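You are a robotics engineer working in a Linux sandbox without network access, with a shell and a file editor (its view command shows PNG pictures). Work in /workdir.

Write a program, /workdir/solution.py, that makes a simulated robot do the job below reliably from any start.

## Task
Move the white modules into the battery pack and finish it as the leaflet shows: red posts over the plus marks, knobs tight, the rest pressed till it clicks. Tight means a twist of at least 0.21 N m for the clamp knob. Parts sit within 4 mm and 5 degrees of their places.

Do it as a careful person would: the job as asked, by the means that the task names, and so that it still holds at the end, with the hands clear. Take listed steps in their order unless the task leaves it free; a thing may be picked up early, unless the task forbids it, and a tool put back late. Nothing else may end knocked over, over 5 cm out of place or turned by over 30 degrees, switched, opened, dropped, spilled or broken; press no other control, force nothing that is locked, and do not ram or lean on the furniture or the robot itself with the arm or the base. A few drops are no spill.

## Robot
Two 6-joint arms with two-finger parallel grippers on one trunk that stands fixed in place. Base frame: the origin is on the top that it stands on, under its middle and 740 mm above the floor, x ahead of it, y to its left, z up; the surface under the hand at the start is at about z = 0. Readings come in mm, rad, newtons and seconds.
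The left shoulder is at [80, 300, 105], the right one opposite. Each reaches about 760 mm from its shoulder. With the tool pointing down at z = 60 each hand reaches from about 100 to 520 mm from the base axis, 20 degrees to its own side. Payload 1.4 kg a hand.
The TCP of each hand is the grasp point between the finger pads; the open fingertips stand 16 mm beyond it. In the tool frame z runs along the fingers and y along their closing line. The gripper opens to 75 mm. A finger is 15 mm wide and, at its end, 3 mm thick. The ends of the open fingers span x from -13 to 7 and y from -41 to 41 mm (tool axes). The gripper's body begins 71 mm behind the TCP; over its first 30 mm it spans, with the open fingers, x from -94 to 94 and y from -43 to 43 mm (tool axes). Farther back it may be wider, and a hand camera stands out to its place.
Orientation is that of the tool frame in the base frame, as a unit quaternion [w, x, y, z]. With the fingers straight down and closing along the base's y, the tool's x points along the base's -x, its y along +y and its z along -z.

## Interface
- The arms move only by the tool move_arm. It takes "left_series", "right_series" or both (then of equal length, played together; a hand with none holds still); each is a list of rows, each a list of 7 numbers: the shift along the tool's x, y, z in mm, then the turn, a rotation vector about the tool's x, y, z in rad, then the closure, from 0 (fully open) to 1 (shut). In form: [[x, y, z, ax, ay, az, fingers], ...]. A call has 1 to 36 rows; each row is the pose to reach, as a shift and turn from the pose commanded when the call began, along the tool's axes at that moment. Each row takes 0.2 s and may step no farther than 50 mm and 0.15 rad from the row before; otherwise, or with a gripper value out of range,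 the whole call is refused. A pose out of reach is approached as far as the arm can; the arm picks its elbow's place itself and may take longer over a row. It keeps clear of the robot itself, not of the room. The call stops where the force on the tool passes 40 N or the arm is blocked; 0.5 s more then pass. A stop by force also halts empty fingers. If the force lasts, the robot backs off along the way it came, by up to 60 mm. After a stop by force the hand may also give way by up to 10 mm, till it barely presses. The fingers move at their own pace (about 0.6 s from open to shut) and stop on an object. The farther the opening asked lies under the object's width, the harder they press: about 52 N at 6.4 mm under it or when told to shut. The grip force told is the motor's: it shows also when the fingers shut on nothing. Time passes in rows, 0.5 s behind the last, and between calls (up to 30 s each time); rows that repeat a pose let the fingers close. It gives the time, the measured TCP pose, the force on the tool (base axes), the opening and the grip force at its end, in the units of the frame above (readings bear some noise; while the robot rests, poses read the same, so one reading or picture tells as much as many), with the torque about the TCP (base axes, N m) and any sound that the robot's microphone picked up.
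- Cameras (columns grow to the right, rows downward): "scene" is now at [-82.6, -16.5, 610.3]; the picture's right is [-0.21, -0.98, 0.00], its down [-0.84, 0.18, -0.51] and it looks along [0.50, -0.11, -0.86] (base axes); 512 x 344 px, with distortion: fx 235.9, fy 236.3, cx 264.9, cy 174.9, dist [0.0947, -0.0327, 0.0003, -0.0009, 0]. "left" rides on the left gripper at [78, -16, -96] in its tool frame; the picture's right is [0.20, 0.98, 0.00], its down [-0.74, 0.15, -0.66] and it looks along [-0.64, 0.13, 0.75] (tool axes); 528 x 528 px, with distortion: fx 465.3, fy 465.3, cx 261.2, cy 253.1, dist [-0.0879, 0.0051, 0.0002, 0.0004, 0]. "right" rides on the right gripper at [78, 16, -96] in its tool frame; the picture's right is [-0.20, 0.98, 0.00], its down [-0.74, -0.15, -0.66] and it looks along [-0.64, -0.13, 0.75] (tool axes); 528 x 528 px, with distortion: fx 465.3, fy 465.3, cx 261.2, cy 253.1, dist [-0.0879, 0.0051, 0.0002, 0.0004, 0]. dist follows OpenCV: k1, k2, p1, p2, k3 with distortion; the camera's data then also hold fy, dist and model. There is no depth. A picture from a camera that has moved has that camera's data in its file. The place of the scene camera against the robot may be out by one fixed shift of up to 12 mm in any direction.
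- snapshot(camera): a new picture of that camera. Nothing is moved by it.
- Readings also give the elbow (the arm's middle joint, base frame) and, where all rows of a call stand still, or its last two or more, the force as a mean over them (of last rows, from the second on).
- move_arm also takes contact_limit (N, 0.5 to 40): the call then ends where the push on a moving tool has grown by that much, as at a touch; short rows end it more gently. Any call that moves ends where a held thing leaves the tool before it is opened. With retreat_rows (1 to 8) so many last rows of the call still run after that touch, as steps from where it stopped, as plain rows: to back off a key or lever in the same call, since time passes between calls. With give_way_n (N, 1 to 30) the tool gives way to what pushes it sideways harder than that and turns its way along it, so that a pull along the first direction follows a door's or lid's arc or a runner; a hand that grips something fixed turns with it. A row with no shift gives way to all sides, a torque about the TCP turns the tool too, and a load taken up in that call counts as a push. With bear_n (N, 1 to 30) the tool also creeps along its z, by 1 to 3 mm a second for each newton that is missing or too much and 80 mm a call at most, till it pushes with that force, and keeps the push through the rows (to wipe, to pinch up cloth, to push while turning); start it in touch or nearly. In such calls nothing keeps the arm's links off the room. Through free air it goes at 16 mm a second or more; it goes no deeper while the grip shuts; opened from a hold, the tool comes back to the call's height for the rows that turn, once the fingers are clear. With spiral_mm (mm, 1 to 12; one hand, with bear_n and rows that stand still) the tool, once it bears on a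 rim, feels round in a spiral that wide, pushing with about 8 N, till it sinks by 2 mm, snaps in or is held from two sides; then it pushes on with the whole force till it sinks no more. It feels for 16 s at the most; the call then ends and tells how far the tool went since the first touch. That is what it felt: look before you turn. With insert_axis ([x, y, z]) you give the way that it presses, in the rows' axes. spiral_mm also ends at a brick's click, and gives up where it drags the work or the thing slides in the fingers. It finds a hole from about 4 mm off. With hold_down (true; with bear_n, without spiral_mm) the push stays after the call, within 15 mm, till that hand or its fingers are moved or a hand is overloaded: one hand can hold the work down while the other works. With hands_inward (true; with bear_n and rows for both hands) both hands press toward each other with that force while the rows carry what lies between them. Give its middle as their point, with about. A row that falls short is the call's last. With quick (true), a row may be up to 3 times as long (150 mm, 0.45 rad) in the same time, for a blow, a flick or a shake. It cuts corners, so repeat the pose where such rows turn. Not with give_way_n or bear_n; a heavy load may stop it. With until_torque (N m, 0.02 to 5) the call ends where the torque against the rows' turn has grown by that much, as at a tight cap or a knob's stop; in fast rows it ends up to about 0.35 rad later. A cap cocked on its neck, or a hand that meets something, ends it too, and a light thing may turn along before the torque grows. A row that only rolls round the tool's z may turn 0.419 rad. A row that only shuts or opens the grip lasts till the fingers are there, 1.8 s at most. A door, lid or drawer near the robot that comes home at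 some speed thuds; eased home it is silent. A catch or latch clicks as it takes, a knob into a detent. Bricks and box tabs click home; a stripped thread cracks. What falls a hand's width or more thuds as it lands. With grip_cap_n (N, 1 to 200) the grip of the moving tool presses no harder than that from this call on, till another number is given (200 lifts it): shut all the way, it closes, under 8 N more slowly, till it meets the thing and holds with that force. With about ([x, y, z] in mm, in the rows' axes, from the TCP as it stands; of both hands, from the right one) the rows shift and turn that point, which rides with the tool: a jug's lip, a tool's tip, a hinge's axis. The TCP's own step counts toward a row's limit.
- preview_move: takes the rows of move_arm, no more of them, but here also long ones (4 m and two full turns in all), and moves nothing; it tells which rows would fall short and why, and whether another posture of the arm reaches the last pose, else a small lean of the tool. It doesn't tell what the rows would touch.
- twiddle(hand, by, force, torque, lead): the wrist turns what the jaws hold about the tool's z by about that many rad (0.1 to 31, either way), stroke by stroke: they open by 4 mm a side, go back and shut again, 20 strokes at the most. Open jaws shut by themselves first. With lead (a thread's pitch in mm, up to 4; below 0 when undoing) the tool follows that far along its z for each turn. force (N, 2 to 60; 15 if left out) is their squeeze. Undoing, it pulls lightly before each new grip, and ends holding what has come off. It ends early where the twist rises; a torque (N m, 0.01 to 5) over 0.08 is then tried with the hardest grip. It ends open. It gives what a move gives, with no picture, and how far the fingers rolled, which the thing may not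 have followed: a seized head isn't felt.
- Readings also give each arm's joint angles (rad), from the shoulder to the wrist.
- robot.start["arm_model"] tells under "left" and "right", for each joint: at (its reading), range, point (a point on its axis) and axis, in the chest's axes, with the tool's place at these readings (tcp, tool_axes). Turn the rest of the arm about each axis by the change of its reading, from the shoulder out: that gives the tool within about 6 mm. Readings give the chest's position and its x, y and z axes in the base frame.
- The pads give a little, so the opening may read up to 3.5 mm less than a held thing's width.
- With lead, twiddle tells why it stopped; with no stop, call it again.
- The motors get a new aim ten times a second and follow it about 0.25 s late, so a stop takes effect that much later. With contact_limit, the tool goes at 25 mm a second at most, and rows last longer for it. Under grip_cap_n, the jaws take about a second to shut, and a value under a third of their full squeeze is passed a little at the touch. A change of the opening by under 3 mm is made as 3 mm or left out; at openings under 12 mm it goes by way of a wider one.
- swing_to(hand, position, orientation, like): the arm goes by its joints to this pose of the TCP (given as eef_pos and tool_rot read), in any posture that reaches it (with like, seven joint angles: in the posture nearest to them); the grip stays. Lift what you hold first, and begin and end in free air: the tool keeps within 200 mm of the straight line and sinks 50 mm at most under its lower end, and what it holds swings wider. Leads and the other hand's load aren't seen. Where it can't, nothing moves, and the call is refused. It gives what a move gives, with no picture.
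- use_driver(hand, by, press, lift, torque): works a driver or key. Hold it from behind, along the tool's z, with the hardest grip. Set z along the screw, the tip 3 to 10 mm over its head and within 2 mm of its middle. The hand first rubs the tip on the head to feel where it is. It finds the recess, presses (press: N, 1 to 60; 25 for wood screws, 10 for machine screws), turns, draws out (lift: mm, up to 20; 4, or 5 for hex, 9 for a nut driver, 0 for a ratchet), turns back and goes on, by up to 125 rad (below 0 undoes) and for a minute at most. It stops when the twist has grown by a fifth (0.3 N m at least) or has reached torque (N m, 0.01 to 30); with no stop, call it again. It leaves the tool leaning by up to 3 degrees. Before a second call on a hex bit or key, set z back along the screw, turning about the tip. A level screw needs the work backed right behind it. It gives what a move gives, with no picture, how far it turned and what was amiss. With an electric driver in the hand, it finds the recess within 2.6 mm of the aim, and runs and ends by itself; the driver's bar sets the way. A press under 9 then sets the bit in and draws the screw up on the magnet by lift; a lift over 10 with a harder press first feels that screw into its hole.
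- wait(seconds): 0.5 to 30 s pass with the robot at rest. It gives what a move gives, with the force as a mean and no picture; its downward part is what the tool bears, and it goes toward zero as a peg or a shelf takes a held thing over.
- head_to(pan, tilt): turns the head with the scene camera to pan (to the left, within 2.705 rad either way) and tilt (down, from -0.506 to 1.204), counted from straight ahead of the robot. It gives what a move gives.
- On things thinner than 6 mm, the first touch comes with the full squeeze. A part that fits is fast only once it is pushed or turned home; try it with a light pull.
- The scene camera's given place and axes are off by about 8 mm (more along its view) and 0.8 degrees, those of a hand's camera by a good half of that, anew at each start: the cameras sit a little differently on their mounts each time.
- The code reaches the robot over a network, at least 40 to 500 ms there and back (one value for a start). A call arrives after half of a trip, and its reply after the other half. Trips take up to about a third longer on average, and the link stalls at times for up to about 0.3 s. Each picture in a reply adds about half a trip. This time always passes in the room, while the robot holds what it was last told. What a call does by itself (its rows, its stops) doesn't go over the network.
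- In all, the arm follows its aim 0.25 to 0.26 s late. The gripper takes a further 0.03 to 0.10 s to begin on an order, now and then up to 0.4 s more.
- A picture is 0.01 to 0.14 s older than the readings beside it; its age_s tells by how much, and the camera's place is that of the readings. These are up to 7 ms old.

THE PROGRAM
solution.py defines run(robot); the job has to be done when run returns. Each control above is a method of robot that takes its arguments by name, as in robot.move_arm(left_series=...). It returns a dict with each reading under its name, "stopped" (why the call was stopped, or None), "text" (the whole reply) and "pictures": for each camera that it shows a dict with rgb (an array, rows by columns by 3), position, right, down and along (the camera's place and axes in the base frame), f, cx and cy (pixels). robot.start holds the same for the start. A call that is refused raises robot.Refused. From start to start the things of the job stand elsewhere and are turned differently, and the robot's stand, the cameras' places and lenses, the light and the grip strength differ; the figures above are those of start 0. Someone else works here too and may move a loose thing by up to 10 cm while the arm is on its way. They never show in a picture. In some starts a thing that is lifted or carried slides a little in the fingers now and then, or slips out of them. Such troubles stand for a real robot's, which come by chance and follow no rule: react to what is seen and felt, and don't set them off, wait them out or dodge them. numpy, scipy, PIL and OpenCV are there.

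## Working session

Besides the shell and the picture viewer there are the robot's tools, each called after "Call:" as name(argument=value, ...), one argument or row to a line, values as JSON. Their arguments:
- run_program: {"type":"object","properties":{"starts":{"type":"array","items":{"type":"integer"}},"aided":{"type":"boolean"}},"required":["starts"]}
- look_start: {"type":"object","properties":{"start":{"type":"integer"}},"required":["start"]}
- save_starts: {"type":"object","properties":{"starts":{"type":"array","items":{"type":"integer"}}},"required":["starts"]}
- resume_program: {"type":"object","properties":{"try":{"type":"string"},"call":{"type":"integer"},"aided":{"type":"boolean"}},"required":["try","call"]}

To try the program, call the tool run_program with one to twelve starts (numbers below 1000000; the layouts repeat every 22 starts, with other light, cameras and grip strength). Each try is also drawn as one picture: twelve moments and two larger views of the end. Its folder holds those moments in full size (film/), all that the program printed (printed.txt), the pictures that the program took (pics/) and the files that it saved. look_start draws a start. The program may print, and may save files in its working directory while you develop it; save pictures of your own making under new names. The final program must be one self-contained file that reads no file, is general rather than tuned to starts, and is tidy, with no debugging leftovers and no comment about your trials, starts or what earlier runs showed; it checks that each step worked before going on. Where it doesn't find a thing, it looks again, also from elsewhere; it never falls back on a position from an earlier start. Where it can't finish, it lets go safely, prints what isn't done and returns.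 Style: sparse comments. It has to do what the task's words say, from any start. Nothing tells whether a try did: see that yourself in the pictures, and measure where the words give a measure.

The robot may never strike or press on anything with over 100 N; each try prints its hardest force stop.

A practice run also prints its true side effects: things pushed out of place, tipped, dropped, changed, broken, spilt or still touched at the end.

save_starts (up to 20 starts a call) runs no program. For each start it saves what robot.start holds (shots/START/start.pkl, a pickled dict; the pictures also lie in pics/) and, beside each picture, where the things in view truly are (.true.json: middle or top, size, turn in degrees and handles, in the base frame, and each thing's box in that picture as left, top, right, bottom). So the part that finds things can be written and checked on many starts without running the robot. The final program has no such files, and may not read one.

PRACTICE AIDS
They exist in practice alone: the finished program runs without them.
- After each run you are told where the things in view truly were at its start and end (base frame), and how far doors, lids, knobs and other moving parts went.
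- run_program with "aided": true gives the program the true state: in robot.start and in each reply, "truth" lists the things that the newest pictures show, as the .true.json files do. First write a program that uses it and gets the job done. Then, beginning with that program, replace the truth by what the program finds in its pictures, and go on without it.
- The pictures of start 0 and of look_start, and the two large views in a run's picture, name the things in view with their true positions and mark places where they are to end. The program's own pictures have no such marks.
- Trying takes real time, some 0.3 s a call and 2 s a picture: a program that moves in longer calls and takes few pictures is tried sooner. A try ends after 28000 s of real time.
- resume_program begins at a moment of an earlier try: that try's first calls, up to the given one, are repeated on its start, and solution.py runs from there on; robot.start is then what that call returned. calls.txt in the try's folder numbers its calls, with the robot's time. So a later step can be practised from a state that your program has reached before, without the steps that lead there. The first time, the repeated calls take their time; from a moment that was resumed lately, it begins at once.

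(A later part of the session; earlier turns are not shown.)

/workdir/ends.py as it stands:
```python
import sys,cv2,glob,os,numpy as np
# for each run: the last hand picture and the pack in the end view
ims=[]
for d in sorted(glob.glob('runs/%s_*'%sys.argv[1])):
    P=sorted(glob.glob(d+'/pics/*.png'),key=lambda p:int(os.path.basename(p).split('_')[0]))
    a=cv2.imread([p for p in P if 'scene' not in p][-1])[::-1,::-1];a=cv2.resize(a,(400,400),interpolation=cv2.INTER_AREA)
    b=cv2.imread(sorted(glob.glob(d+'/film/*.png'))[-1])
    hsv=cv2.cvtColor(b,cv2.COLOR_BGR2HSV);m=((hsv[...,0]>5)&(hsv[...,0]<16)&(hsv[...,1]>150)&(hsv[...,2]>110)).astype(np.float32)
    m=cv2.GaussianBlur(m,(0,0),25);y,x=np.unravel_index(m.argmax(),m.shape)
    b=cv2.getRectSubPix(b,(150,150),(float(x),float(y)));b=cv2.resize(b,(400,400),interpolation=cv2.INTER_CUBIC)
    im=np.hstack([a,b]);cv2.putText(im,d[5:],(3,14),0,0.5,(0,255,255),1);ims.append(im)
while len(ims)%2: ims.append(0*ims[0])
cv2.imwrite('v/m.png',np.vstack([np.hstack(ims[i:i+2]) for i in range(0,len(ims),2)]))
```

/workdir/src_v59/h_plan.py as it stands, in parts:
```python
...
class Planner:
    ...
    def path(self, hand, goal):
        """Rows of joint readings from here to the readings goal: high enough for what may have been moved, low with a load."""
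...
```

Call:
run_program(
  starts=[169,170,171,172,173,174,175,176,177,178,179,180],
)

```text
start 169: the program ran to its end; ended at 2392 s after 897 calls; force stops 0; side effects: none; picture: runs/060_start169/film.png
truly, at the start (base frame, mm): pack chassis middle [295.0, 252.0, 42.0], turned -95.0 degrees; pack module middle [217.0, 576.0, 36.0], turned 92.0 degrees; pack module middle [330.0, 768.0, 36.0], turned 99.0 degrees; pack module middle [254.0, 490.0, 36.0], turned -104.0 degrees; pack module middle [370.0, 600.0, 36.0], turned 96.0 degrees; cooling spacer middle [438.0, -23.0, 47.0], turned -83.0 degrees; cooling spacer middle [443.0, -67.0, 47.0], turned -83.0 degrees; cooling spacer middle [448.0, -110.0, 47.0], turned -83.0 degrees; cooling spacer middle [453.0, -154.0, 47.0], turned -83.0 degrees; cooling spacer middle [459.0, -198.0, 47.0], turned -83.0 degrees; clamp frame middle [513.0, 251.0, 18.0], turned -91.0 degrees; clamp knob middle [418.0, -286.0, 15.0], turned -98.0 degrees; clamp knob middle [537.0, -83.0, 15.0], turned -69.0 degrees; busbar link middle [277.0, -116.0, 9.0], turned -91.0 degrees; busbar link middle [111.0, -127.0, 9.0], turned -152.0 degrees; busbar link middle [109.0, -33.0, 9.0], turned 95.0 degrees
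truly, at the end (base frame, mm): pack chassis middle [295.0, 252.0, 42.0], turned -95.0 degrees; pack module middle [310.0, 152.0, 46.0], turned 85.0 degrees; pack module middle [316.0, 217.0, 46.0], turned -95.0 degrees; pack module middle [328.0, 349.0, 46.0], turned -95.0 degrees; pack module middle [322.0, 283.0, 46.0], turned 85.0 degrees; cooling spacer middle [331.0, 382.0, 51.0], turned -95.0 degrees; cooling spacer middle [312.0, 184.0, 51.0], turned -96.0 degrees; cooling spacer middle [306.0, 119.0, 51.0], turned -96.0 degrees; cooling spacer middle [325.0, 315.0, 51.0], turned -96.0 degrees; cooling spacer middle [318.0, 249.0, 51.0], turned -95.0 degrees; clamp frame middle [319.0, 249.0, 72.0], turned -96.0 degrees; clamp knob middle [334.0, 409.0, 91.0], turned 63.0 degrees; clamp knob middle [304.0, 91.0, 91.0], turned -104.0 degrees; busbar link middle [355.0, 180.0, 80.0], turned -95.0 degrees; busbar link middle [276.0, 254.0, 80.0], turned 85.0 degrees; busbar link middle [368.0, 312.0, 80.0], turned 84.0 degrees
Mishap: stopped in row 6 (right hand): the held thing left the tool
Mishap: the right arm falls short
The pack is finished.

start 170: the program ran to its end; ended at 1881 s after 823 calls; force stops 0; side effects: none; picture: runs/060_start170/film.png
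truly, at the start (base frame, mm): pack chassis middle [329.0, 146.0, 42.0], turned -89.0 degrees; pack module middle [223.0, 446.0, 36.0], turned 88.0 degrees; pack module middle [610.0, 609.0, 36.0], turned -158.0 degrees; pack module middle [467.0, 399.0, 36.0], turned -89.0 degrees; pack module middle [471.0, 500.0, 36.0], turned -87.0 degrees; cooling spacer middle [445.0, -76.0, 47.0], turned -98.0 degrees; cooling spacer middle [439.0, -120.0, 47.0], turned -98.0 degrees; cooling spacer middle [432.0, -164.0, 47.0], turned -98.0 degrees; cooling spacer middle [426.0, -207.0, 47.0], turned -98.0 degrees; cooling spacer middle [420.0, -251.0, 47.0], turned -98.0 degrees; clamp frame middle [509.0, 146.0, 18.0], turned -90.0 degrees; clamp knob middle [272.0, -193.0, 15.0], turned -120.0 degrees; clamp knob middle [495.0, -388.0, 15.0], turned 14.0 degrees; busbar link middle [303.0, -99.0, 9.0], turned -113.0 degrees; busbar link middle [262.0, -387.0, 9.0], turned -177.0 degrees; busbar link middle [104.0, 40.0, 9.0], turned 154.0 degrees
truly, at the end (base frame, mm): pack chassis middle [329.0, 146.0, 42.0], turned -89.0 degrees; pack module middle [354.0, 47.0, 46.0], turned 91.0 degrees; pack module middle [353.0, 179.0, 46.0], turned 91.0 degrees; pack module middle [351.0, 245.0, 46.0], turned -89.0 degrees; pack module middle [353.0, 113.0, 46.0], turned -89.0 degrees; cooling spacer middle [351.0, 277.0, 51.0], turned -89.0 degrees; cooling spacer middle [353.0, 211.0, 51.0], turned -89.0 degrees; cooling spacer middle [353.0, 146.0, 51.0], turned 91.0 degrees; cooling spacer middle [355.0, 80.0, 51.0], turned -88.0 degrees; cooling spacer middle [355.0, 14.0, 51.0], turned -88.0 degrees; clamp frame middle [351.0, 147.0, 72.0], turned -89.0 degrees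; clamp knob middle [350.0, 306.0, 91.0], turned -130.0 degrees; clamp knob middle [356.0, -14.0, 91.0], turned -118.0 degrees; busbar link middle [397.0, 81.0, 80.0], turned -89.0 degrees; busbar link middle [395.0, 213.0, 80.0], turned -88.0 degrees; busbar link middle [310.0, 145.0, 80.0], turned 90.0 degrees
The pack is finished.

start 171: the program ran to its end; ended at 1933 s after 847 calls; force stops 0; side effects: none; picture: runs/060_start171/film.png
truly, at the start (base frame, mm): pack chassis middle [310.0, 48.0, 42.0], turned -92.0 degrees; pack module middle [274.0, 302.0, 36.0], turned 87.0 degrees; pack module middle [301.0, 390.0, 36.0], turned -80.0 degrees; pack module middle [472.0, 293.0, 36.0], turned -100.0 degrees; pack module middle [514.0, 414.0, 36.0], turned -3.0 degrees; cooling spacer middle [481.0, -185.0, 47.0], turned -89.0 degrees; cooling spacer middle [482.0, -229.0, 47.0], turned -89.0 degrees; cooling spacer middle [482.0, -273.0, 47.0], turned -89.0 degrees; cooling spacer middle [483.0, -317.0, 47.0], turned -89.0 degrees; cooling spacer middle [483.0, -361.0, 47.0], turned -89.0 degrees; clamp frame middle [507.0, 34.0, 18.0], turned -94.0 degrees; clamp knob middle [275.0, -199.0, 15.0], turned -110.0 degrees; clamp knob middle [159.0, -442.0, 15.0], turned 91.0 degrees; busbar link middle [137.0, -49.0, 9.0], turned -60.0 degrees; busbar link middle [92.0, -154.0, 9.0], turned 55.0 degrees; busbar link middle [603.0, -277.0, 9.0], turned -21.0 degrees
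truly, at the end (base frame, mm): pack chassis middle [310.0, 48.0, 42.0], turned -92.0 degrees; pack module middle [335.0, 81.0, 46.0], turned 88.0 degrees; pack module middle [337.0, 147.0, 46.0], turned -92.0 degrees; pack module middle [333.0, 15.0, 46.0], turned -92.0 degrees; pack module middle [330.0, -52.0, 46.0], turned 88.0 degrees; cooling spacer middle [338.0, 180.0, 51.0], turned -92.0 degrees; cooling spacer middle [336.0, 115.0, 51.0], turned -92.0 degrees; cooling spacer middle [329.0, -84.0, 51.0], turned -92.0 degrees; cooling spacer middle [334.0, 48.0, 51.0], turned -91.0 degrees; cooling spacer middle [331.0, -19.0, 51.0], turned -92.0 degrees; clamp frame middle [334.0, 48.0, 72.0], turned -92.0 degrees; clamp knob middle [328.0, -112.0, 91.0], turned -105.0 degrees; clamp knob middle [339.0, 208.0, 91.0], turned 90.0 degrees; busbar link middle [291.0, 49.0, 80.0], turned -92.0 degrees; busbar link middle [379.0, 112.0, 80.0], turned 88.0 degrees; busbar link middle [374.0, -20.0, 80.0], turned 88.0 degrees
Mishap: the clamp knob is not where it was
The pack is finished.

start 172: the program ran to its end; ended at 1767 s after 790 calls; force stops 0; side effects: none; picture: runs/060_start172/film.png
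truly, at the start (base frame, mm): pack chassis middle [280.0, -127.0, 42.0], turned -91.0 degrees; pack module middle [249.0, 110.0, 36.0], turned -86.0 degrees; pack module middle [301.0, 200.0, 36.0], turned -87.0 degrees; pack module middle [460.0, 117.0, 36.0], turned -82.0 degrees; pack module middle [442.0, 203.0, 36.0], turned -98.0 degrees; cooling spacer middle [475.0, -364.0, 47.0], turned -91.0 degrees; cooling spacer middle [474.0, -408.0, 47.0], turned -91.0 degrees; cooling spacer middle [473.0, -452.0, 47.0], turned -91.0 degrees; cooling spacer middle [472.0, -496.0, 47.0], turned -91.0 degrees; cooling spacer middle [471.0, -540.0, 47.0], turned -91.0 degrees; clamp frame middle [500.0, -149.0, 18.0], turned -93.0 degrees; clamp knob middle [376.0, -580.0, 15.0], turned -176.0 degrees; clamp knob middle [247.0, -572.0, 15.0], turned -160.0 degrees; busbar link middle [226.0, -473.0, 9.0], turned 30.0 degrees; busbar link middle [316.0, -407.0, 9.0], turned 176.0 degrees; busbar link middle [454.0, -640.0, 9.0], turned 90.0 degrees
truly, at the end (base frame, mm): pack chassis middle [280.0, -127.0, 42.0], turned -91.0 degrees; pack module middle [306.0, -28.0, 46.0], turned -92.0 degrees; pack module middle [302.0, -227.0, 46.0], turned 88.0 degrees; pack module middle [303.0, -160.0, 46.0], turned -91.0 degrees; pack module middle [304.0, -95.0, 46.0], turned 88.0 degrees; cooling spacer middle [301.0, -259.0, 51.0], turned -91.0 degrees; cooling spacer middle [303.0, -194.0, 51.0], turned -91.0 degrees; cooling spacer middle [307.0, -63.0, 51.0], turned -91.0 degrees; cooling spacer middle [305.0, -127.0, 51.0], turned -91.0 degrees; cooling spacer middle [308.0, 5.0, 51.0], turned -91.0 degrees; clamp frame middle [305.0, -127.0, 72.0], turned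 -92.0 degrees; clamp knob middle [308.0, 32.0, 91.0], turned 146.0 degrees; clamp knob middle [300.0, -288.0, 91.0], turned -171.0 degrees; busbar link middle [261.0, -127.0, 80.0], turned 88.0 degrees; busbar link middle [345.0, -195.0, 80.0], turned 89.0 degrees; busbar link middle [349.0, -63.0, 80.0], turned -92.0 degrees
The pack is finished.

start 173: the program ran to its end; ended at 2120 s after 903 calls; force stops 0; side effects: none; picture: runs/060_start173/film.png
truly, at the start (base frame, mm): pack chassis middle [227.0, 240.0, 42.0], turned -87.0 degrees; pack module middle [115.0, 504.0, 36.0], turned 86.0 degrees; pack module middle [58.0, 624.0, 36.0], turned 112.0 degrees; pack module middle [369.0, 480.0, 36.0], turned -102.0 degrees; cooling spacer middle [376.0, 18.0, 47.0], turned -95.0 degrees; cooling spacer middle [372.0, -25.0, 47.0], turned -95.0 degrees; cooling spacer middle [368.0, -69.0, 47.0], turned -95.0 degrees; cooling spacer middle [365.0, -113.0, 47.0], turned -95.0 degrees; cooling spacer middle [361.0, -157.0, 47.0], turned -95.0 degrees; clamp frame middle [388.0, 246.0, 18.0], turned -92.0 degrees; clamp knob middle [250.0, -171.0, 15.0], turned -180.0 degrees; clamp knob middle [-2.0, -99.0, 15.0], turned 113.0 degrees; busbar link middle [288.0, -287.0, 9.0], turned 46.0 degrees; busbar link middle [-9.0, 142.0, 9.0], turned 95.0 degrees; busbar link middle [212.0, -57.0, 9.0], turned -34.0 degrees; terminal cap middle [80.0, -89.0, 11.0], turned 77.0 degrees
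truly, at the end (base frame, mm): pack chassis middle [227.0, 240.0, 42.0], turned -87.0 degrees; pack module middle [250.0, 275.0, 46.0], turned 93.0 degrees; pack module middle [257.0, 143.0, 46.0], turned 93.0 degrees; pack module middle [246.0, 340.0, 46.0], turned -87.0 degrees; pack module middle [254.0, 209.0, 46.0], turned -87.0 degrees; cooling spacer middle [255.0, 177.0, 51.0], turned -87.0 degrees; cooling spacer middle [244.0, 373.0, 51.0], turned -87.0 degrees; cooling spacer middle [258.0, 109.0, 51.0], turned -88.0 degrees; cooling spacer middle [251.0, 242.0, 51.0], turned -87.0 degrees; cooling spacer middle [248.0, 307.0, 51.0], turned -88.0 degrees; clamp frame middle [252.0, 242.0, 72.0], turned 93.0 degrees; clamp knob middle [243.0, 401.0, 91.0], turned 35.0 degrees; clamp knob middle [260.0, 82.0, 91.0], turned 149.0 degrees; busbar link middle [298.0, 178.0, 80.0], turned 93.0 degrees; busbar link middle [208.0, 239.0, 80.0], turned 93.0 degrees; busbar link middle [291.0, 310.0, 80.0], turned -86.0 degrees
Mishap: the black cap is not where it was
Mishap: the cell monitor has shifted in the fingers
The pack is finished.

start 174: the program ran to its end; ended at 1872 s after 759 calls; force stops 0; side effects: none; picture: runs/060_start174/film.png
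truly, at the start (base frame, mm): pack chassis middle [333.0, 48.0, 42.0], turned -90.0 degrees; pack module middle [227.0, 301.0, 36.0], turned -66.0 degrees; pack module middle [355.0, 401.0, 36.0], turned 100.0 degrees; pack module middle [376.0, 300.0, 36.0], turned -119.0 degrees; pack module middle [526.0, 409.0, 36.0], turned 51.0 degrees; cooling spacer middle [460.0, -168.0, 47.0], turned -80.0 degrees; cooling spacer middle [467.0, -211.0, 47.0], turned -80.0 degrees; cooling spacer middle [475.0, -254.0, 47.0], turned -80.0 degrees; cooling spacer middle [482.0, -298.0, 47.0], turned -80.0 degrees; cooling spacer middle [489.0, -341.0, 47.0], turned -80.0 degrees; clamp frame middle [492.0, 66.0, 18.0], turned -91.0 degrees; clamp knob middle [189.0, -164.0, 15.0], turned -46.0 degrees; clamp knob middle [200.0, -378.0, 15.0], turned 80.0 degrees; busbar link middle [168.0, 107.0, 9.0], turned 36.0 degrees; busbar link middle [275.0, -289.0, 9.0], turned -87.0 degrees; busbar link middle [441.0, -458.0, 9.0], turned -85.0 degrees
truly, at the end (base frame, mm): pack chassis middle [333.0, 48.0, 42.0], turned -90.0 degrees; pack module middle [357.0, 15.0, 46.0], turned -90.0 degrees; pack module middle [357.0, 81.0, 46.0], turned 90.0 degrees; pack module middle [358.0, 147.0, 46.0], turned -90.0 degrees; pack module middle [358.0, -51.0, 46.0], turned 90.0 degrees; cooling spacer middle [357.0, -84.0, 51.0], turned -89.0 degrees; cooling spacer middle [357.0, -19.0, 51.0], turned -90.0 degrees; cooling spacer middle [357.0, 49.0, 51.0], turned -89.0 degrees; cooling spacer middle [358.0, 114.0, 51.0], turned -90.0 degrees; cooling spacer middle [358.0, 180.0, 51.0], turned 90.0 degrees; clamp frame middle [358.0, 47.0, 72.0], turned -90.0 degrees; clamp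 knob middle [357.0, -112.0, 91.0], turned -46.0 degrees; clamp knob middle [357.0, 208.0, 91.0], turned 79.0 degrees; busbar link middle [314.0, 48.0, 80.0], turned -90.0 degrees; busbar link middle [400.0, -18.0, 80.0], turned -89.0 degrees; busbar link middle [400.0, 114.0, 80.0], turned -91.0 degrees
The pack is finished.

start 175: the program ran to its end; ended at 1971 s after 812 calls; force stops 0; side effects: none; picture: runs/060_start175/film.png
truly, at the start (base frame, mm): pack chassis middle [334.0, 259.0, 42.0], turned -93.0 degrees; pack module middle [242.0, 559.0, 36.0], turned 90.0 degrees; pack module middle [155.0, 407.0, 36.0], turned 44.0 degrees; pack module middle [144.0, 732.0, 36.0], turned 178.0 degrees; cooling spacer middle [534.0, -12.0, 47.0], turned -110.0 degrees; cooling spacer middle [519.0, -53.0, 47.0], turned -110.0 degrees; cooling spacer middle [504.0, -95.0, 47.0], turned -110.0 degrees; cooling spacer middle [489.0, -136.0, 47.0], turned -110.0 degrees; cooling spacer middle [474.0, -177.0, 47.0], turned -110.0 degrees; clamp frame middle [493.0, 251.0, 18.0], turned -92.0 degrees; clamp knob middle [192.0, 71.0, 15.0], turned 40.0 degrees; clamp knob middle [146.0, -167.0, 15.0], turned -21.0 degrees; busbar link middle [309.0, -146.0, 9.0], turned 165.0 degrees; busbar link middle [463.0, -282.0, 9.0], turned -165.0 degrees; busbar link middle [359.0, -55.0, 9.0], turned -92.0 degrees; terminal cap middle [366.0, -239.0, 11.0], turned 26.0 degrees
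truly, at the end (base frame, mm): pack chassis middle [333.0, 259.0, 42.0], turned -93.0 degrees; pack module middle [363.0, 357.0, 46.0], turned -93.0 degrees; pack module middle [353.0, 159.0, 46.0], turned 87.0 degrees; pack module middle [356.0, 225.0, 46.0], turned -93.0 degrees; pack module middle [359.0, 291.0, 46.0], turned 87.0 degrees; cooling spacer middle [365.0, 390.0, 51.0], turned -93.0 degrees; cooling spacer middle [354.0, 191.0, 51.0], turned -93.0 degrees; cooling spacer middle [362.0, 323.0, 51.0], turned -94.0 degrees; cooling spacer middle [350.0, 125.0, 51.0], turned 87.0 degrees; cooling spacer middle [357.0, 258.0, 51.0], turned -93.0 degrees; clamp frame middle [358.0, 258.0, 72.0], turned -93.0 degrees; clamp knob middle [366.0, 417.0, 91.0], turned -162.0 degrees; clamp knob middle [349.0, 98.0, 91.0], turned -142.0 degrees; busbar link middle [404.0, 321.0, 80.0], turned -94.0 degrees; busbar link middle [314.0, 260.0, 80.0], turned 86.0 degrees; busbar link middle [397.0, 189.0, 80.0], turned -93.0 degrees
Mishap: stopped in row 5 (left hand): the held thing left the tool
Mishap: the busbar link is not where it was
The pack is finished.

start 176: the program ran to its end; ended at 1765 s after 753 calls; force stops 0; side effects: none; picture: runs/060_start176/film.png
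truly, at the start (base frame, mm): pack chassis middle [293.0, -150.0, 42.0], turned 95.0 degrees; pack module middle [167.0, 98.0, 36.0], turned -110.0 degrees; pack module middle [284.0, 208.0, 36.0], turned -100.0 degrees; pack module middle [427.0, 112.0, 36.0], turned -103.0 degrees; pack module middle [636.0, 200.0, 36.0], turned -49.0 degrees; cooling spacer middle [449.0, -369.0, 47.0], turned -94.0 degrees; cooling spacer middle [446.0, -413.0, 47.0], turned -94.0 degrees; cooling spacer middle [443.0, -457.0, 47.0], turned -94.0 degrees; cooling spacer middle [441.0, -501.0, 47.0], turned -94.0 degrees; cooling spacer middle [438.0, -545.0, 47.0], turned -94.0 degrees; clamp frame middle [477.0, -137.0, 18.0], turned -97.0 degrees; clamp knob middle [348.0, -430.0, 15.0], turned 135.0 degrees; clamp knob middle [306.0, -609.0, 15.0], turned 11.0 degrees; busbar link middle [395.0, -650.0, 9.0], turned -166.0 degrees; busbar link middle [250.0, -429.0, 9.0], turned -180.0 degrees; busbar link middle [604.0, -516.0, 9.0], turned 148.0 degrees
truly, at the end (base frame, mm): pack chassis middle [293.0, -150.0, 42.0], turned 95.0 degrees; pack module middle [271.0, -184.0, 46.0], turned -85.0 degrees; pack module middle [266.0, -118.0, 46.0], turned 95.0 degrees; pack module middle [261.0, -53.0, 46.0], turned -85.0 degrees; pack module middle [277.0, -250.0, 46.0], turned 94.0 degrees; cooling spacer middle [274.0, -217.0, 51.0], turned -85.0 degrees; cooling spacer middle [269.0, -150.0, 51.0], turned -85.0 degrees; cooling spacer middle [264.0, -86.0, 51.0], turned -85.0 degrees; cooling spacer middle [258.0, -20.0, 51.0], turned -85.0 degrees; cooling spacer middle [279.0, -282.0, 51.0], turned -85.0 degrees; clamp frame middle [267.0, -151.0, 72.0], turned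 -85.0 degrees; clamp knob middle [282.0, -311.0, 91.0], turned 164.0 degrees; clamp knob middle [256.0, 8.0, 91.0], turned -34.0 degrees; busbar link middle [312.0, -148.0, 80.0], turned -86.0 degrees; busbar link middle [231.0, -221.0, 80.0], turned -85.0 degrees; busbar link middle [221.0, -89.0, 80.0], turned 94.0 degrees
The pack is finished.

start 177: the program ran to its end; ended at 1859 s after 833 calls; force stops 0; side effects: none; picture: runs/060_start177/film.png
truly, at the start (base frame, mm): pack chassis middle [328.0, -159.0, 42.0], turned -91.0 degrees; pack module middle [308.0, 89.0, 36.0], turned -72.0 degrees; pack module middle [315.0, 202.0, 36.0], turned -103.0 degrees; pack module middle [157.0, 26.0, 36.0], turned 47.0 degrees; pack module middle [574.0, 156.0, 36.0], turned 141.0 degrees; cooling spacer middle [486.0, -397.0, 47.0], turned -90.0 degrees; cooling spacer middle [487.0, -441.0, 47.0], turned -90.0 degrees; cooling spacer middle [487.0, -485.0, 47.0], turned -90.0 degrees; cooling spacer middle [487.0, -529.0, 47.0], turned -90.0 degrees; cooling spacer middle [488.0, -573.0, 47.0], turned -90.0 degrees; clamp frame middle [496.0, -180.0, 18.0], turned -88.0 degrees; clamp knob middle [256.0, -517.0, 15.0], turned 104.0 degrees; clamp knob middle [304.0, -583.0, 15.0], turned 18.0 degrees; busbar link middle [73.0, -580.0, 9.0], turned 31.0 degrees; busbar link middle [278.0, -421.0, 9.0], turned 32.0 degrees; busbar link middle [380.0, -435.0, 9.0], turned -118.0 degrees
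truly, at the end (base frame, mm): pack chassis middle [328.0, -158.0, 42.0], turned -91.0 degrees; pack module middle [353.0, -191.0, 46.0], turned -91.0 degrees; pack module middle [350.0, -257.0, 46.0], turned 89.0 degrees; pack module middle [354.0, -60.0, 46.0], turned -91.0 degrees; pack module middle [353.0, -126.0, 46.0], turned 88.0 degrees; cooling spacer middle [353.0, -93.0, 51.0], turned -91.0 degrees; cooling spacer middle [351.0, -289.0, 51.0], turned -90.0 degrees; cooling spacer middle [353.0, -158.0, 51.0], turned -92.0 degrees; cooling spacer middle [352.0, -224.0, 51.0], turned -90.0 degrees; cooling spacer middle [355.0, -27.0, 51.0], turned -90.0 degrees; clamp frame middle [353.0, -158.0, 72.0], turned -91.0 degrees; clamp knob middle [349.0, -319.0, 91.0], turned 95.0 degrees; clamp knob middle [355.0, 1.0, 91.0], turned 110.0 degrees; busbar link middle [309.0, -158.0, 80.0], turned -90.0 degrees; busbar link middle [397.0, -94.0, 80.0], turned 89.0 degrees; busbar link middle [394.0, -226.0, 80.0], turned 88.0 degrees
Mishap: stopped in row 6 (left hand): the held thing left the tool
Mishap: stopped in row 5 (right hand): the held thing left the tool
Mishap: stopped in row 5 (right hand): the held thing left the tool
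Mishap: stopped in row 6 (right hand): the held thing left the tool
The pack is finished.

start 178: the program ran to its end; ended at 2062 s after 844 calls; force stops 0; side effects: none; picture: runs/060_start178/film.png
truly, at the start (base frame, mm): pack chassis middle [334.0, 282.0, 42.0], turned -89.0 degrees; pack module middle [278.0, 510.0, 36.0], turned -89.0 degrees; pack module middle [308.0, 598.0, 36.0], turned -85.0 degrees; pack module middle [635.0, 540.0, 36.0], turned 100.0 degrees; cooling spacer middle [494.0, 23.0, 47.0], turned -94.0 degrees; cooling spacer middle [491.0, -21.0, 47.0], turned -94.0 degrees; cooling spacer middle [487.0, -65.0, 47.0], turned -94.0 degrees; cooling spacer middle [484.0, -109.0, 47.0], turned -94.0 degrees; cooling spacer middle [480.0, -153.0, 47.0], turned -94.0 degrees; clamp frame middle [512.0, 279.0, 18.0], turned -89.0 degrees; clamp knob middle [447.0, -234.0, 15.0], turned 158.0 degrees; clamp knob middle [57.0, 139.0, 15.0], turned -149.0 degrees; busbar link middle [124.0, -87.0, 9.0], turned 0.0 degrees; busbar link middle [282.0, -166.0, 9.0], turned -161.0 degrees; busbar link middle [164.0, 129.0, 9.0], turned -147.0 degrees; terminal cap middle [420.0, -286.0, 11.0], turned -126.0 degrees
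truly, at the end (base frame, mm): pack chassis middle [334.0, 282.0, 42.0], turned -89.0 degrees; pack module middle [357.0, 382.0, 46.0], turned -89.0 degrees; pack module middle [359.0, 249.0, 46.0], turned -89.0 degrees; pack module middle [358.0, 315.0, 46.0], turned 91.0 degrees; pack module middle [360.0, 183.0, 46.0], turned 91.0 degrees; cooling spacer middle [356.0, 414.0, 51.0], turned -89.0 degrees; cooling spacer middle [361.0, 149.0, 51.0], turned -89.0 degrees; cooling spacer middle [360.0, 216.0, 51.0], turned -89.0 degrees; cooling spacer middle [358.0, 347.0, 51.0], turned -90.0 degrees; cooling spacer middle [358.0, 282.0, 51.0], turned -89.0 degrees; clamp frame middle [359.0, 282.0, 72.0], turned -89.0 degrees; clamp knob middle [361.0, 122.0, 91.0], turned 82.0 degrees; clamp knob middle [355.0, 442.0, 91.0], turned 7.0 degrees; busbar link middle [315.0, 281.0, 80.0], turned -89.0 degrees; busbar link middle [400.0, 349.0, 80.0], turned 91.0 degrees; busbar link middle [402.0, 217.0, 80.0], turned 90.0 degrees
Mishap: the black cap is not where it was
The pack is finished.

start 179: the program ran to its end; ended at 1961 s after 840 calls; force stops 0; side effects: none; picture: runs/060_start179/film.png
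truly, at the start (base frame, mm): pack chassis middle [330.0, 54.0, 42.0], turned -92.0 degrees; pack module middle [249.0, 310.0, 36.0], turned -99.0 degrees; pack module middle [302.0, 388.0, 36.0], turned -91.0 degrees; pack module middle [450.0, 296.0, 36.0], turned -73.0 degrees; pack module middle [434.0, 390.0, 36.0], turned -90.0 degrees; cooling spacer middle [449.0, -170.0, 47.0], turned -89.0 degrees; cooling spacer middle [451.0, -214.0, 47.0], turned -89.0 degrees; cooling spacer middle [452.0, -258.0, 47.0], turned -89.0 degrees; cooling spacer middle [453.0, -302.0, 47.0], turned -89.0 degrees; cooling spacer middle [454.0, -346.0, 47.0], turned -89.0 degrees; clamp frame middle [488.0, 63.0, 18.0], turned -92.0 degrees; clamp knob middle [130.0, -46.0, 15.0], turned -159.0 degrees; clamp knob middle [549.0, -230.0, 15.0], turned -10.0 degrees; busbar link middle [368.0, -340.0, 9.0], turned -101.0 degrees; busbar link middle [587.0, -388.0, 9.0], turned 56.0 degrees; busbar link middle [191.0, -180.0, 9.0], turned 160.0 degrees
truly, at the end (base frame, mm): pack chassis middle [330.0, 54.0, 42.0], turned -92.0 degrees; pack module middle [349.0, -46.0, 46.0], turned 88.0 degrees; pack module middle [352.0, 20.0, 46.0], turned -92.0 degrees; pack module middle [358.0, 152.0, 46.0], turned -92.0 degrees; pack module middle [355.0, 87.0, 46.0], turned 88.0 degrees; cooling spacer middle [356.0, 120.0, 51.0], turned 87.0 degrees; cooling spacer middle [359.0, 186.0, 51.0], turned -93.0 degrees; cooling spacer middle [354.0, 52.0, 51.0], turned -92.0 degrees; cooling spacer middle [351.0, -13.0, 51.0], turned -92.0 degrees; cooling spacer middle [348.0, -79.0, 51.0], turned -92.0 degrees; clamp frame middle [352.0, 54.0, 72.0], turned -92.0 degrees;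 clamp knob middle [360.0, 213.0, 91.0], turned -88.0 degrees; clamp knob middle [347.0, -107.0, 91.0], turned -176.0 degrees; busbar link middle [394.0, -15.0, 80.0], turned 88.0 degrees; busbar link middle [399.0, 117.0, 80.0], turned -92.0 degrees; busbar link middle [311.0, 55.0, 80.0], turned -93.0 degrees
The pack is finished.

start 180: the program ran to its end; ended at 1852 s after 768 calls; force stops 0; side effects: none; picture: runs/060_start180/film.png
truly, at the start (base frame, mm): pack chassis middle [221.0, -51.0, 42.0], turned -88.0 degrees; pack module middle [204.0, 203.0, 36.0], turned -63.0 degrees; pack module middle [283.0, 314.0, 36.0], turned -87.0 degrees; pack module middle [377.0, 221.0, 36.0], turned -92.0 degrees; pack module middle [433.0, 311.0, 36.0], turned -95.0 degrees; cooling spacer middle [456.0, -309.0, 47.0], turned -73.0 degrees; cooling spacer middle [469.0, -351.0, 47.0], turned -73.0 degrees; cooling spacer middle [482.0, -393.0, 47.0], turned -73.0 degrees; cooling spacer middle [494.0, -435.0, 47.0], turned -73.0 degrees; cooling spacer middle [507.0, -477.0, 47.0], turned -73.0 degrees; clamp frame middle [505.0, -29.0, 18.0], turned -93.0 degrees; clamp knob middle [276.0, -309.0, 15.0], turned -169.0 degrees; busbar link middle [347.0, -381.0, 9.0], turned 28.0 degrees; busbar link middle [135.0, -476.0, 9.0], turned -29.0 degrees; busbar link middle [342.0, -555.0, 9.0], turned -132.0 degrees; terminal cap middle [373.0, -106.0, 11.0], turned 103.0 degrees
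truly, at the end (base frame, mm): pack chassis middle [221.0, -51.0, 42.0], turned -88.0 degrees; pack module middle [247.0, -83.0, 46.0], turned -88.0 degrees; pack module middle [242.0, 49.0, 46.0], turned -88.0 degrees; pack module middle [244.0, -17.0, 46.0], turned 92.0 degrees; pack module middle [249.0, -150.0, 46.0], turned 92.0 degrees; cooling spacer middle [247.0, -118.0, 51.0], turned -88.0 degrees; cooling spacer middle [250.0, -183.0, 51.0], turned -88.0 degrees; cooling spacer middle [245.0, -50.0, 51.0], turned -88.0 degrees; cooling spacer middle [244.0, 15.0, 51.0], turned -88.0 degrees; cooling spacer middle [241.0, 82.0, 51.0], turned -87.0 degrees; clamp frame middle [246.0, -51.0, 72.0], turned -88.0 degrees; clamp knob middle [240.0, 109.0, 91.0], turned -105.0 degrees; clamp knob middle [250.0, -210.0, 91.0], turned 95.0 degrees; busbar link middle [286.0, 17.0, 80.0], turned 92.0 degrees; busbar link middle [202.0, -52.0, 80.0], turned 92.0 degrees; busbar link middle [290.0, -115.0, 80.0], turned -88.0 degrees
Mishap: the module is not where it was
The pack is finished.
```

```bash
cd /workdir && export OMP_NUM_THREADS=1 OPENBLAS_NUM_THREADS=1 && ls runs/060_start169 && ls runs/060_start169/film && head -c 1500 runs/060_start169/calls.txt && cat runs/060_start169/printed.txt && python ends.py 060
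```

```text
calls.txt
film
film.png
pics
printed.txt
solution.py
00_0s.png
01_49s.png
02_100s.png
03_221s.png
04_347s.png
05_549s.png
06_756s.png
07_940s.png
08_1170s.png
09_1620s.png
10_1993s.png
11_2392s.png
1 3.0 s move_arm
2 5.9 s move_arm
3 10.8 s move_arm
4 16.0 s move_arm
5 17.7 s head_to
6 18.1 s snapshot
7 32.9 s head_to
8 33.3 s snapshot
9 37.0 s head_to
10 37.4 s snapshot
11 44.0 s move_arm
12 44.5 s snapshot
13 49.2 s move_arm
14 49.6 s snapshot
15 55.9 s move_arm
16 56.5 s snapshot
17 64.3 s move_arm
18 71.6 s move_arm
19 72.1 s snapshot
20 76.8 s move_arm
21 77.2 s snapshot
22 82.9 s move_arm
23 83.3 s snapshot
24 92.2 s move_arm
25 93.4 s move_arm
26 95.3 s head_to
27 95.8 s snapshot
28 99.4 s head_to
29 99.9 s snapshot
30 103.7 s head_to
31 104.1 s snapshot
32 110.5 s move_arm
33 111.1 s snapshot
34 117.0 s move_arm
35 121.8 s move_arm
36 122.2 s snapshot
37 127.8 s move_arm
38 134.7 s move_arm
39 135.3 s snapshot
40 140.1 s move_arm
41 140.6 s snapshot
42 146.4 s move_arm
43 147.0 s snapshot
44 155.8 s move_arm
45 157.5 s move_arm
46 161.4 s move_arm
47 161.8 s snapshot
48 166.6 s move_arm
49 167.0 s snapshot
50 171.7 s move_arm
51 172.1 s snapshot
52 177.0 s move_arm
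53 177.6 s snapshot
54 183.0 s move_arm
55 191.3 s move_arm
56 191.8 s snapshot
57 200.7 s move_arm
58 204.9 s move_arm
59 205.3 s snapshot
60 210.3 s move_arm
61 212.7 s move_arm
62 221.0 s move_arm
63 222.8 s move_arm
64 223.3 s snapshot
65 230.7 s move_arm
66 231.2 s snapshot
67 233.8 s move_arm
68 234.3 s snapshot
69 237.8 s move_arm
70 238.3 s snapshot
71 240.5 s move_arm
72 242.6 s move_arm
73 243.1 s snapshot
74 249.4 s move_arm
75 249.8 s snapshot
76 252.7 s move_arm
77 253.1 s snapshot
78 255Mishap: stopped in row 6 (right hand): the held thing left the tool
Mishap: the right arm falls short
The pack is finished.
```

View /workdir/v/m.png

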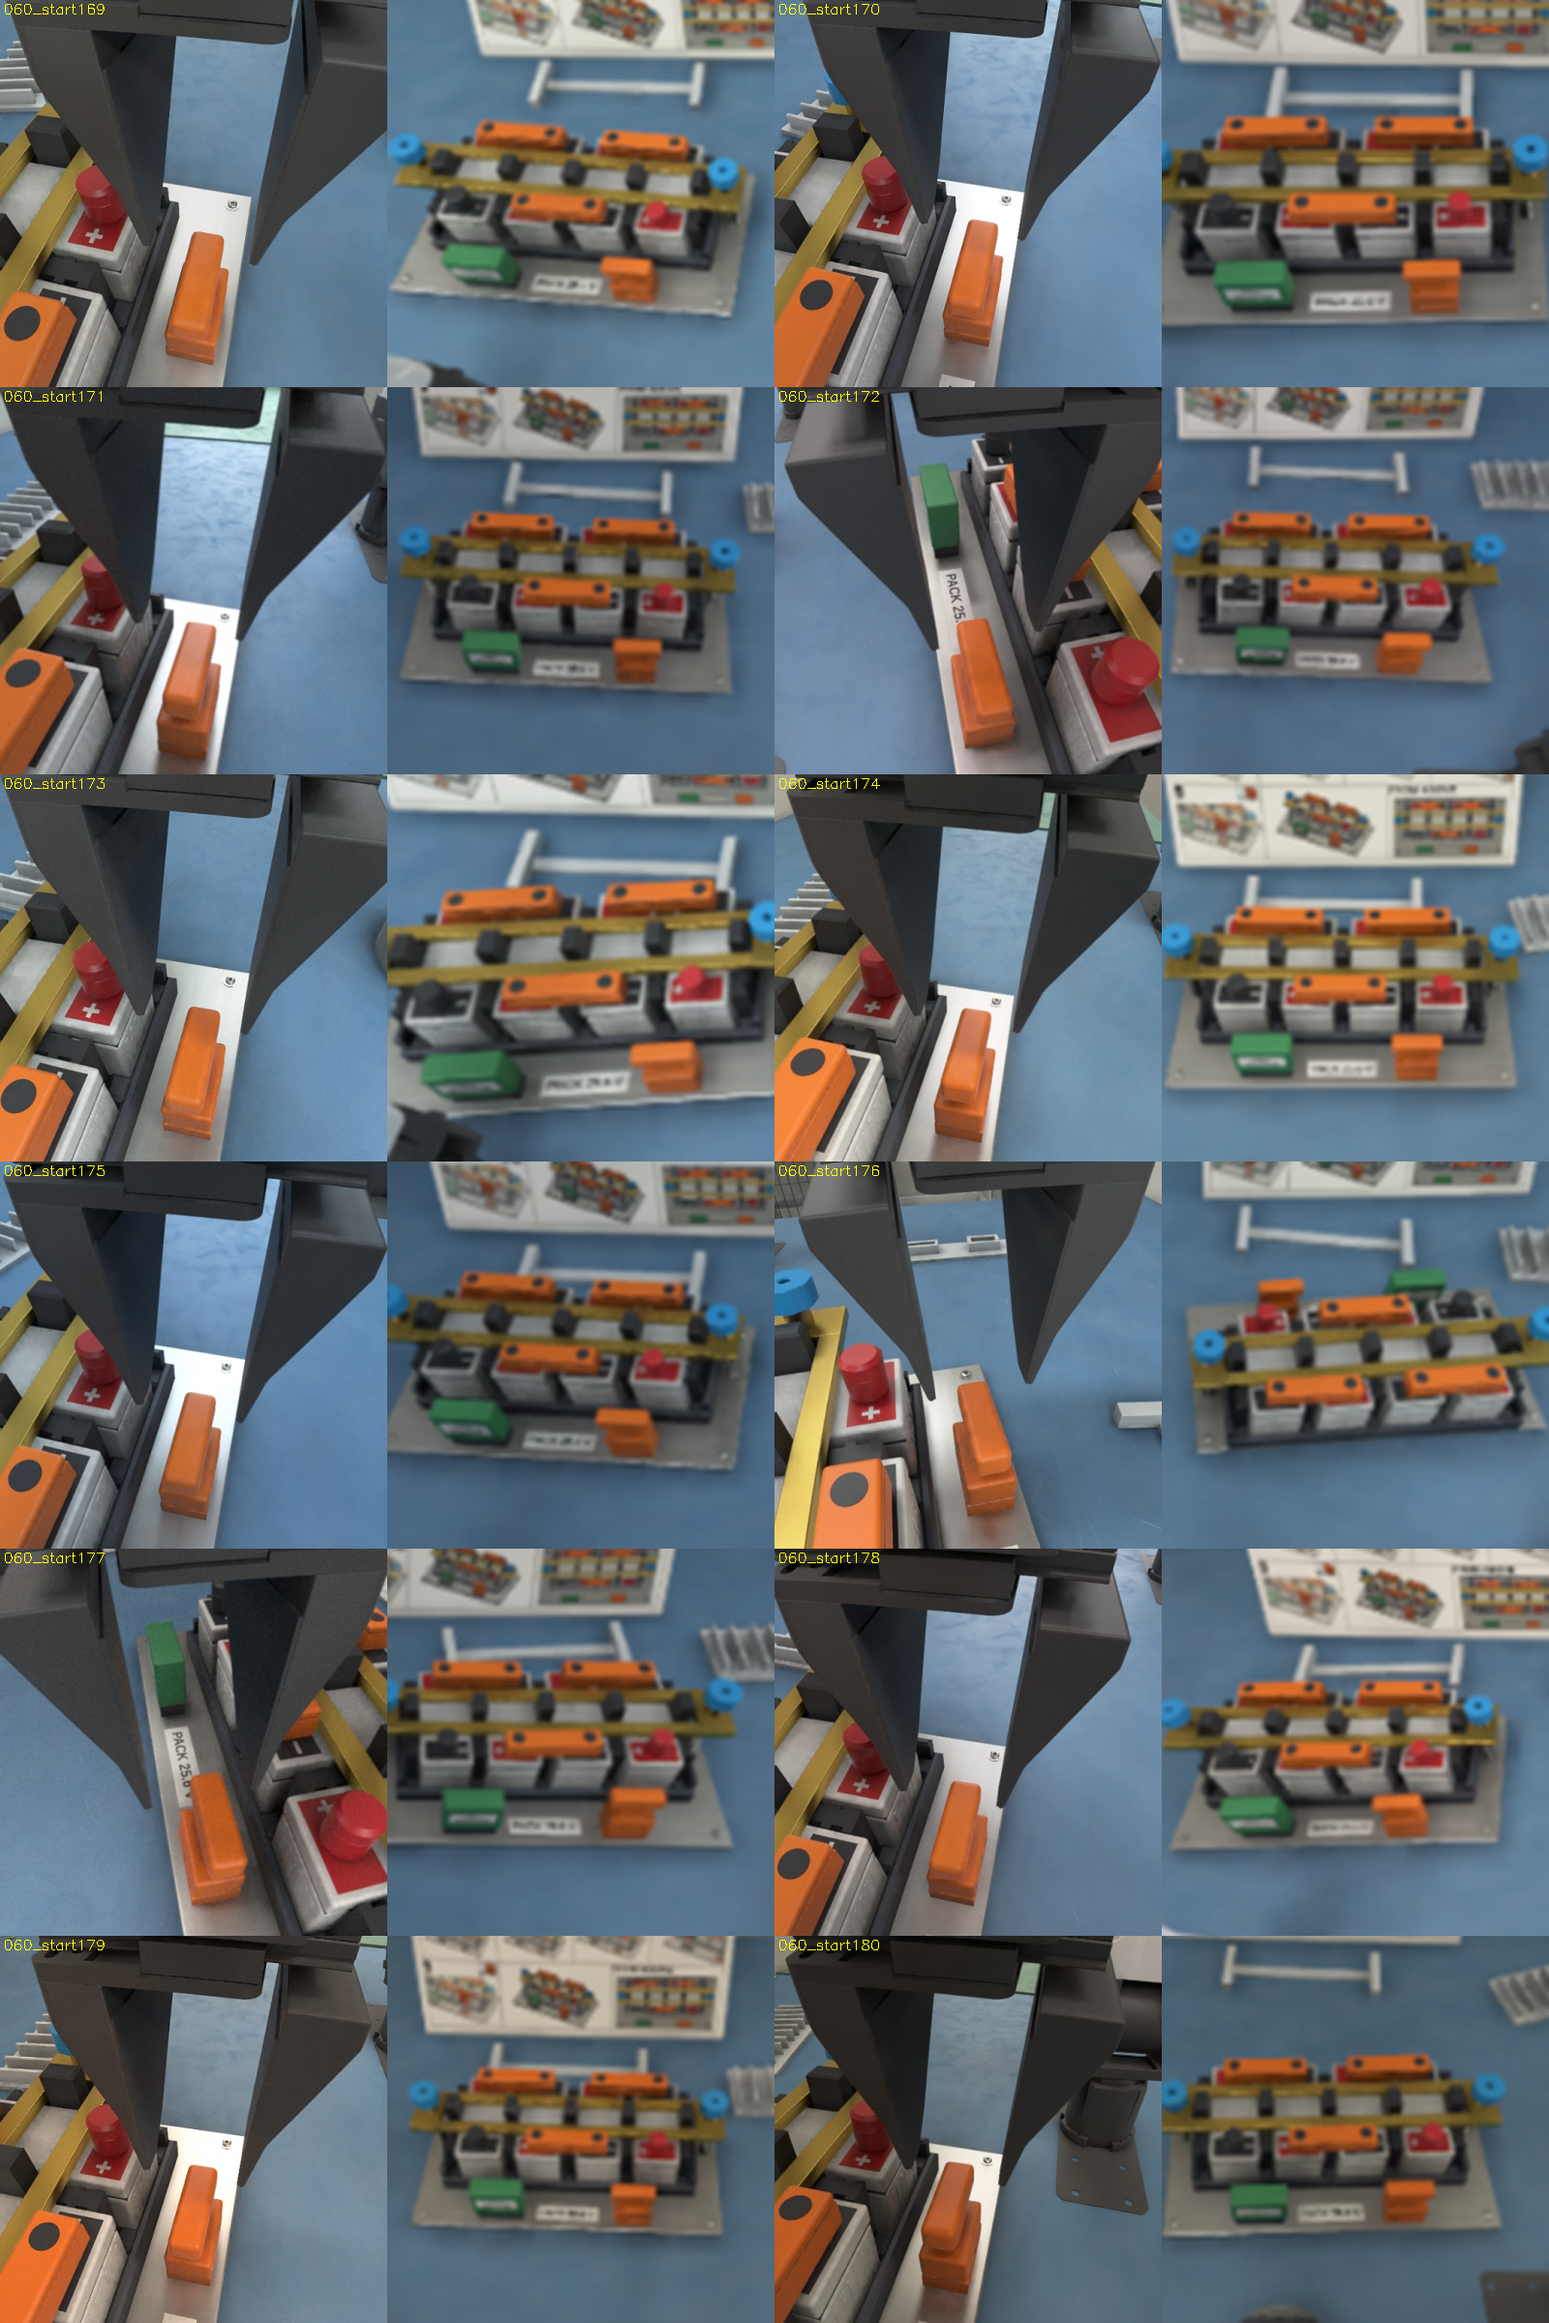

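View /workdir/runs/060_start169/film.png

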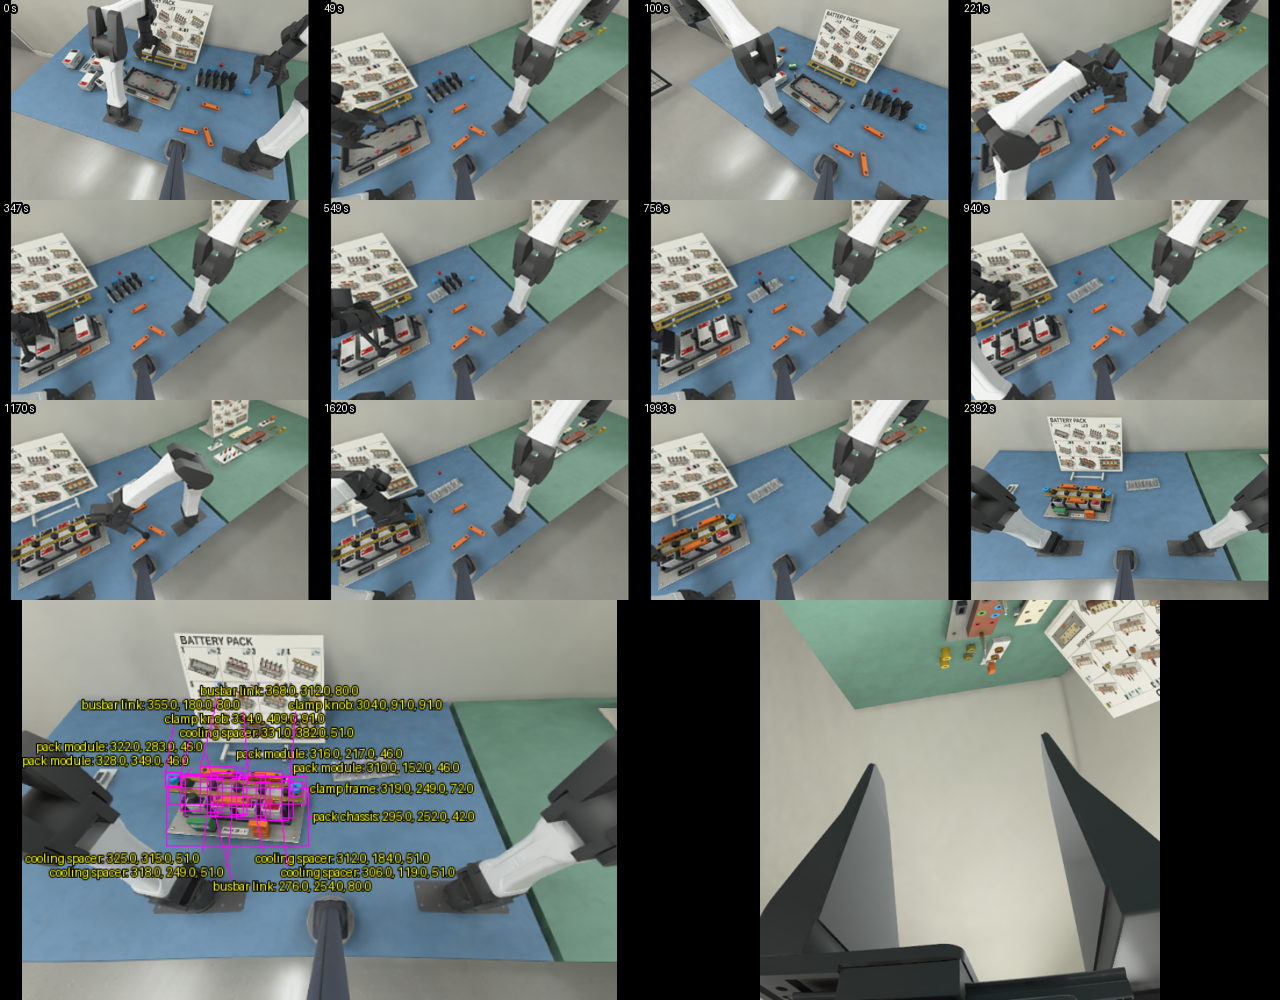

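```bash
cd /workdir && cat pv.py; for s in 169 175 177 173; do echo == $s; grep -v "move_arm$\|snapshot$" runs/060_start$s/calls.txt | awk '{printf "%s:%s(%s) ", $1,$4,$2}'; echo; done; ls runs/060_start169/pics | head -5; ls runs/060_start169/pics/*.png | wc -l
```

```text
import sys,cv2,numpy as np,os,glob
# pv.py RUNDIR-suffix a b [cols scale]
d='runs/'+sys.argv[1];a,b=int(sys.argv[2]),int(sys.argv[3])
cols=int(sys.argv[4]) if len(sys.argv)>4 else 3;scale=float(sys.argv[5]) if len(sys.argv)>5 else 0.8
P=sorted(glob.glob(d+'/pics/*.png'),key=lambda p:int(os.path.basename(p).split('_')[0]))
C=[int(l.split()[0]) for l in open(d+'/calls.txt') if 'snapshot' in l]
n=min(len(P),len(C));name=dict(zip(P[-n:],C[-n:]));P=[p for p in P if a<=name.get(p,-1)<=b]
ims=[]
for f in P:
    im=cv2.imread(f)
    if im.shape[0]==im.shape[1]: im=im[::-1,::-1].copy()
    im=(255*(im/255)**0.8).astype(np.uint8)
    im=cv2.resize(im,None,fx=scale,fy=scale,interpolation=cv2.INTER_CUBIC if scale>1 else cv2.INTER_AREA)
    cv2.putText(im,'%d %s'%(name[f],os.path.basename(f)[:-4]),(3,14),0,0.5,(0,255,255),1)
    ims.append(im)
H=max(i.shape[0] for i in ims);W=max(i.shape[1] for i in ims)
ims=[cv2.copyMakeBorder(i,0,H-i.shape[0],0,W-i.shape[1],cv2.BORDER_CONSTANT) for i in ims]
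while len(ims)%cols: ims.append(np.zeros_like(ims[0]))
cv2.imwrite('v/m.png',np.vstack([np.hstack(ims[i:i+cols]) for i in range(0,len(ims),cols)]))
== 169
5:head_to(17.7) 7:head_to(32.9) 9:head_to(37.0) 26:head_to(95.3) 28:head_to(99.4) 30:head_to(103.7) 314:swing_to(810.1) 343:swing_to(879.0) 600:swing_to(1650.6) 616:swing_to(1691.8) 629:swing_to(1720.6) 706:swing_to(1893.9) 866:swing_to(2303.2) 897:head_to(2392.2) 
== 175
5:head_to(17.0) 7:head_to(33.1) 9:head_to(37.0) 25:head_to(91.5) 27:head_to(94.9) 29:head_to(98.6) 101:swing_to(259.9) 216:swing_to(490.2) 487:swing_to(1224.9) 503:swing_to(1262.8) 559:swing_to(1370.2) 812:head_to(1970.5) 
== 177
5:head_to(15.7) 7:head_to(33.4) 9:head_to(36.2) 26:head_to(88.0) 28:head_to(91.4) 30:head_to(94.1) 100:swing_to(231.8) 123:swing_to(276.8) 135:swing_to(298.0) 149:swing_to(319.5) 180:swing_to(377.8) 402:swing_to(816.5) 429:swing_to(872.6) 567:swing_to(1290.5) 574:swing_to(1302.7) 580:swing_to(1321.6) 593:swing_to(1343.1) 600:swing_to(1357.7) 633:swing_to(1420.3) 732:swing_to(1604.8) 833:head_to(1859.4) 
== 173
5:head_to(16.2) 7:head_to(32.4) 9:head_to(36.1) 26:head_to(81.9) 28:head_to(85.2) 30:head_to(88.8) 504:swing_to(1199.6) 521:swing_to(1236.5) 534:swing_to(1259.6) 564:swing_to(1317.9) 903:head_to(2119.5) 
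000_left.json
000_left.png
000_right.json
000_right.png
000_scene.json
237
```

```bash
cd /workdir && export OMP_NUM_THREADS=1 && cat > slips.py <<'E'
import sys,cv2,numpy as np,os,glob
rows=[]
for run,calls in ((169,(314,343,706)),(175,(101,216,559)),(177,(100,123,135,149,180,402,429,633,732))):
    d='runs/060_start%d'%run
    P=sorted(glob.glob(d+'/pics/*.png'),key=lambda p:int(os.path.basename(p).split('_')[0]))
    C=[int(l.split()[0]) for l in open(d+'/calls.txt') if 'snapshot' in l]
    pic=dict(zip(C,P[-len(C):]))
    for c in calls:
        before=[k for k in C if k<c][-1:];after=[k for k in C if k>c][:2]
        ims=[]
        for k in before+after:
            im=cv2.resize(cv2.imread(pic[k])[::-1,::-1],(176,176),interpolation=cv2.INTER_AREA)
            cv2.putText(im,'%d:%d'%(run,k),(3,12),0,0.4,(0,255,255),1);ims.append(im)
        rows.append(np.hstack(ims))
cv2.imwrite('v/m.png',np.vstack([np.hstack(rows[i:i+3]) for i in range(0,len(rows),3)]))
E
python slips.py
```

```text
(no output)
```

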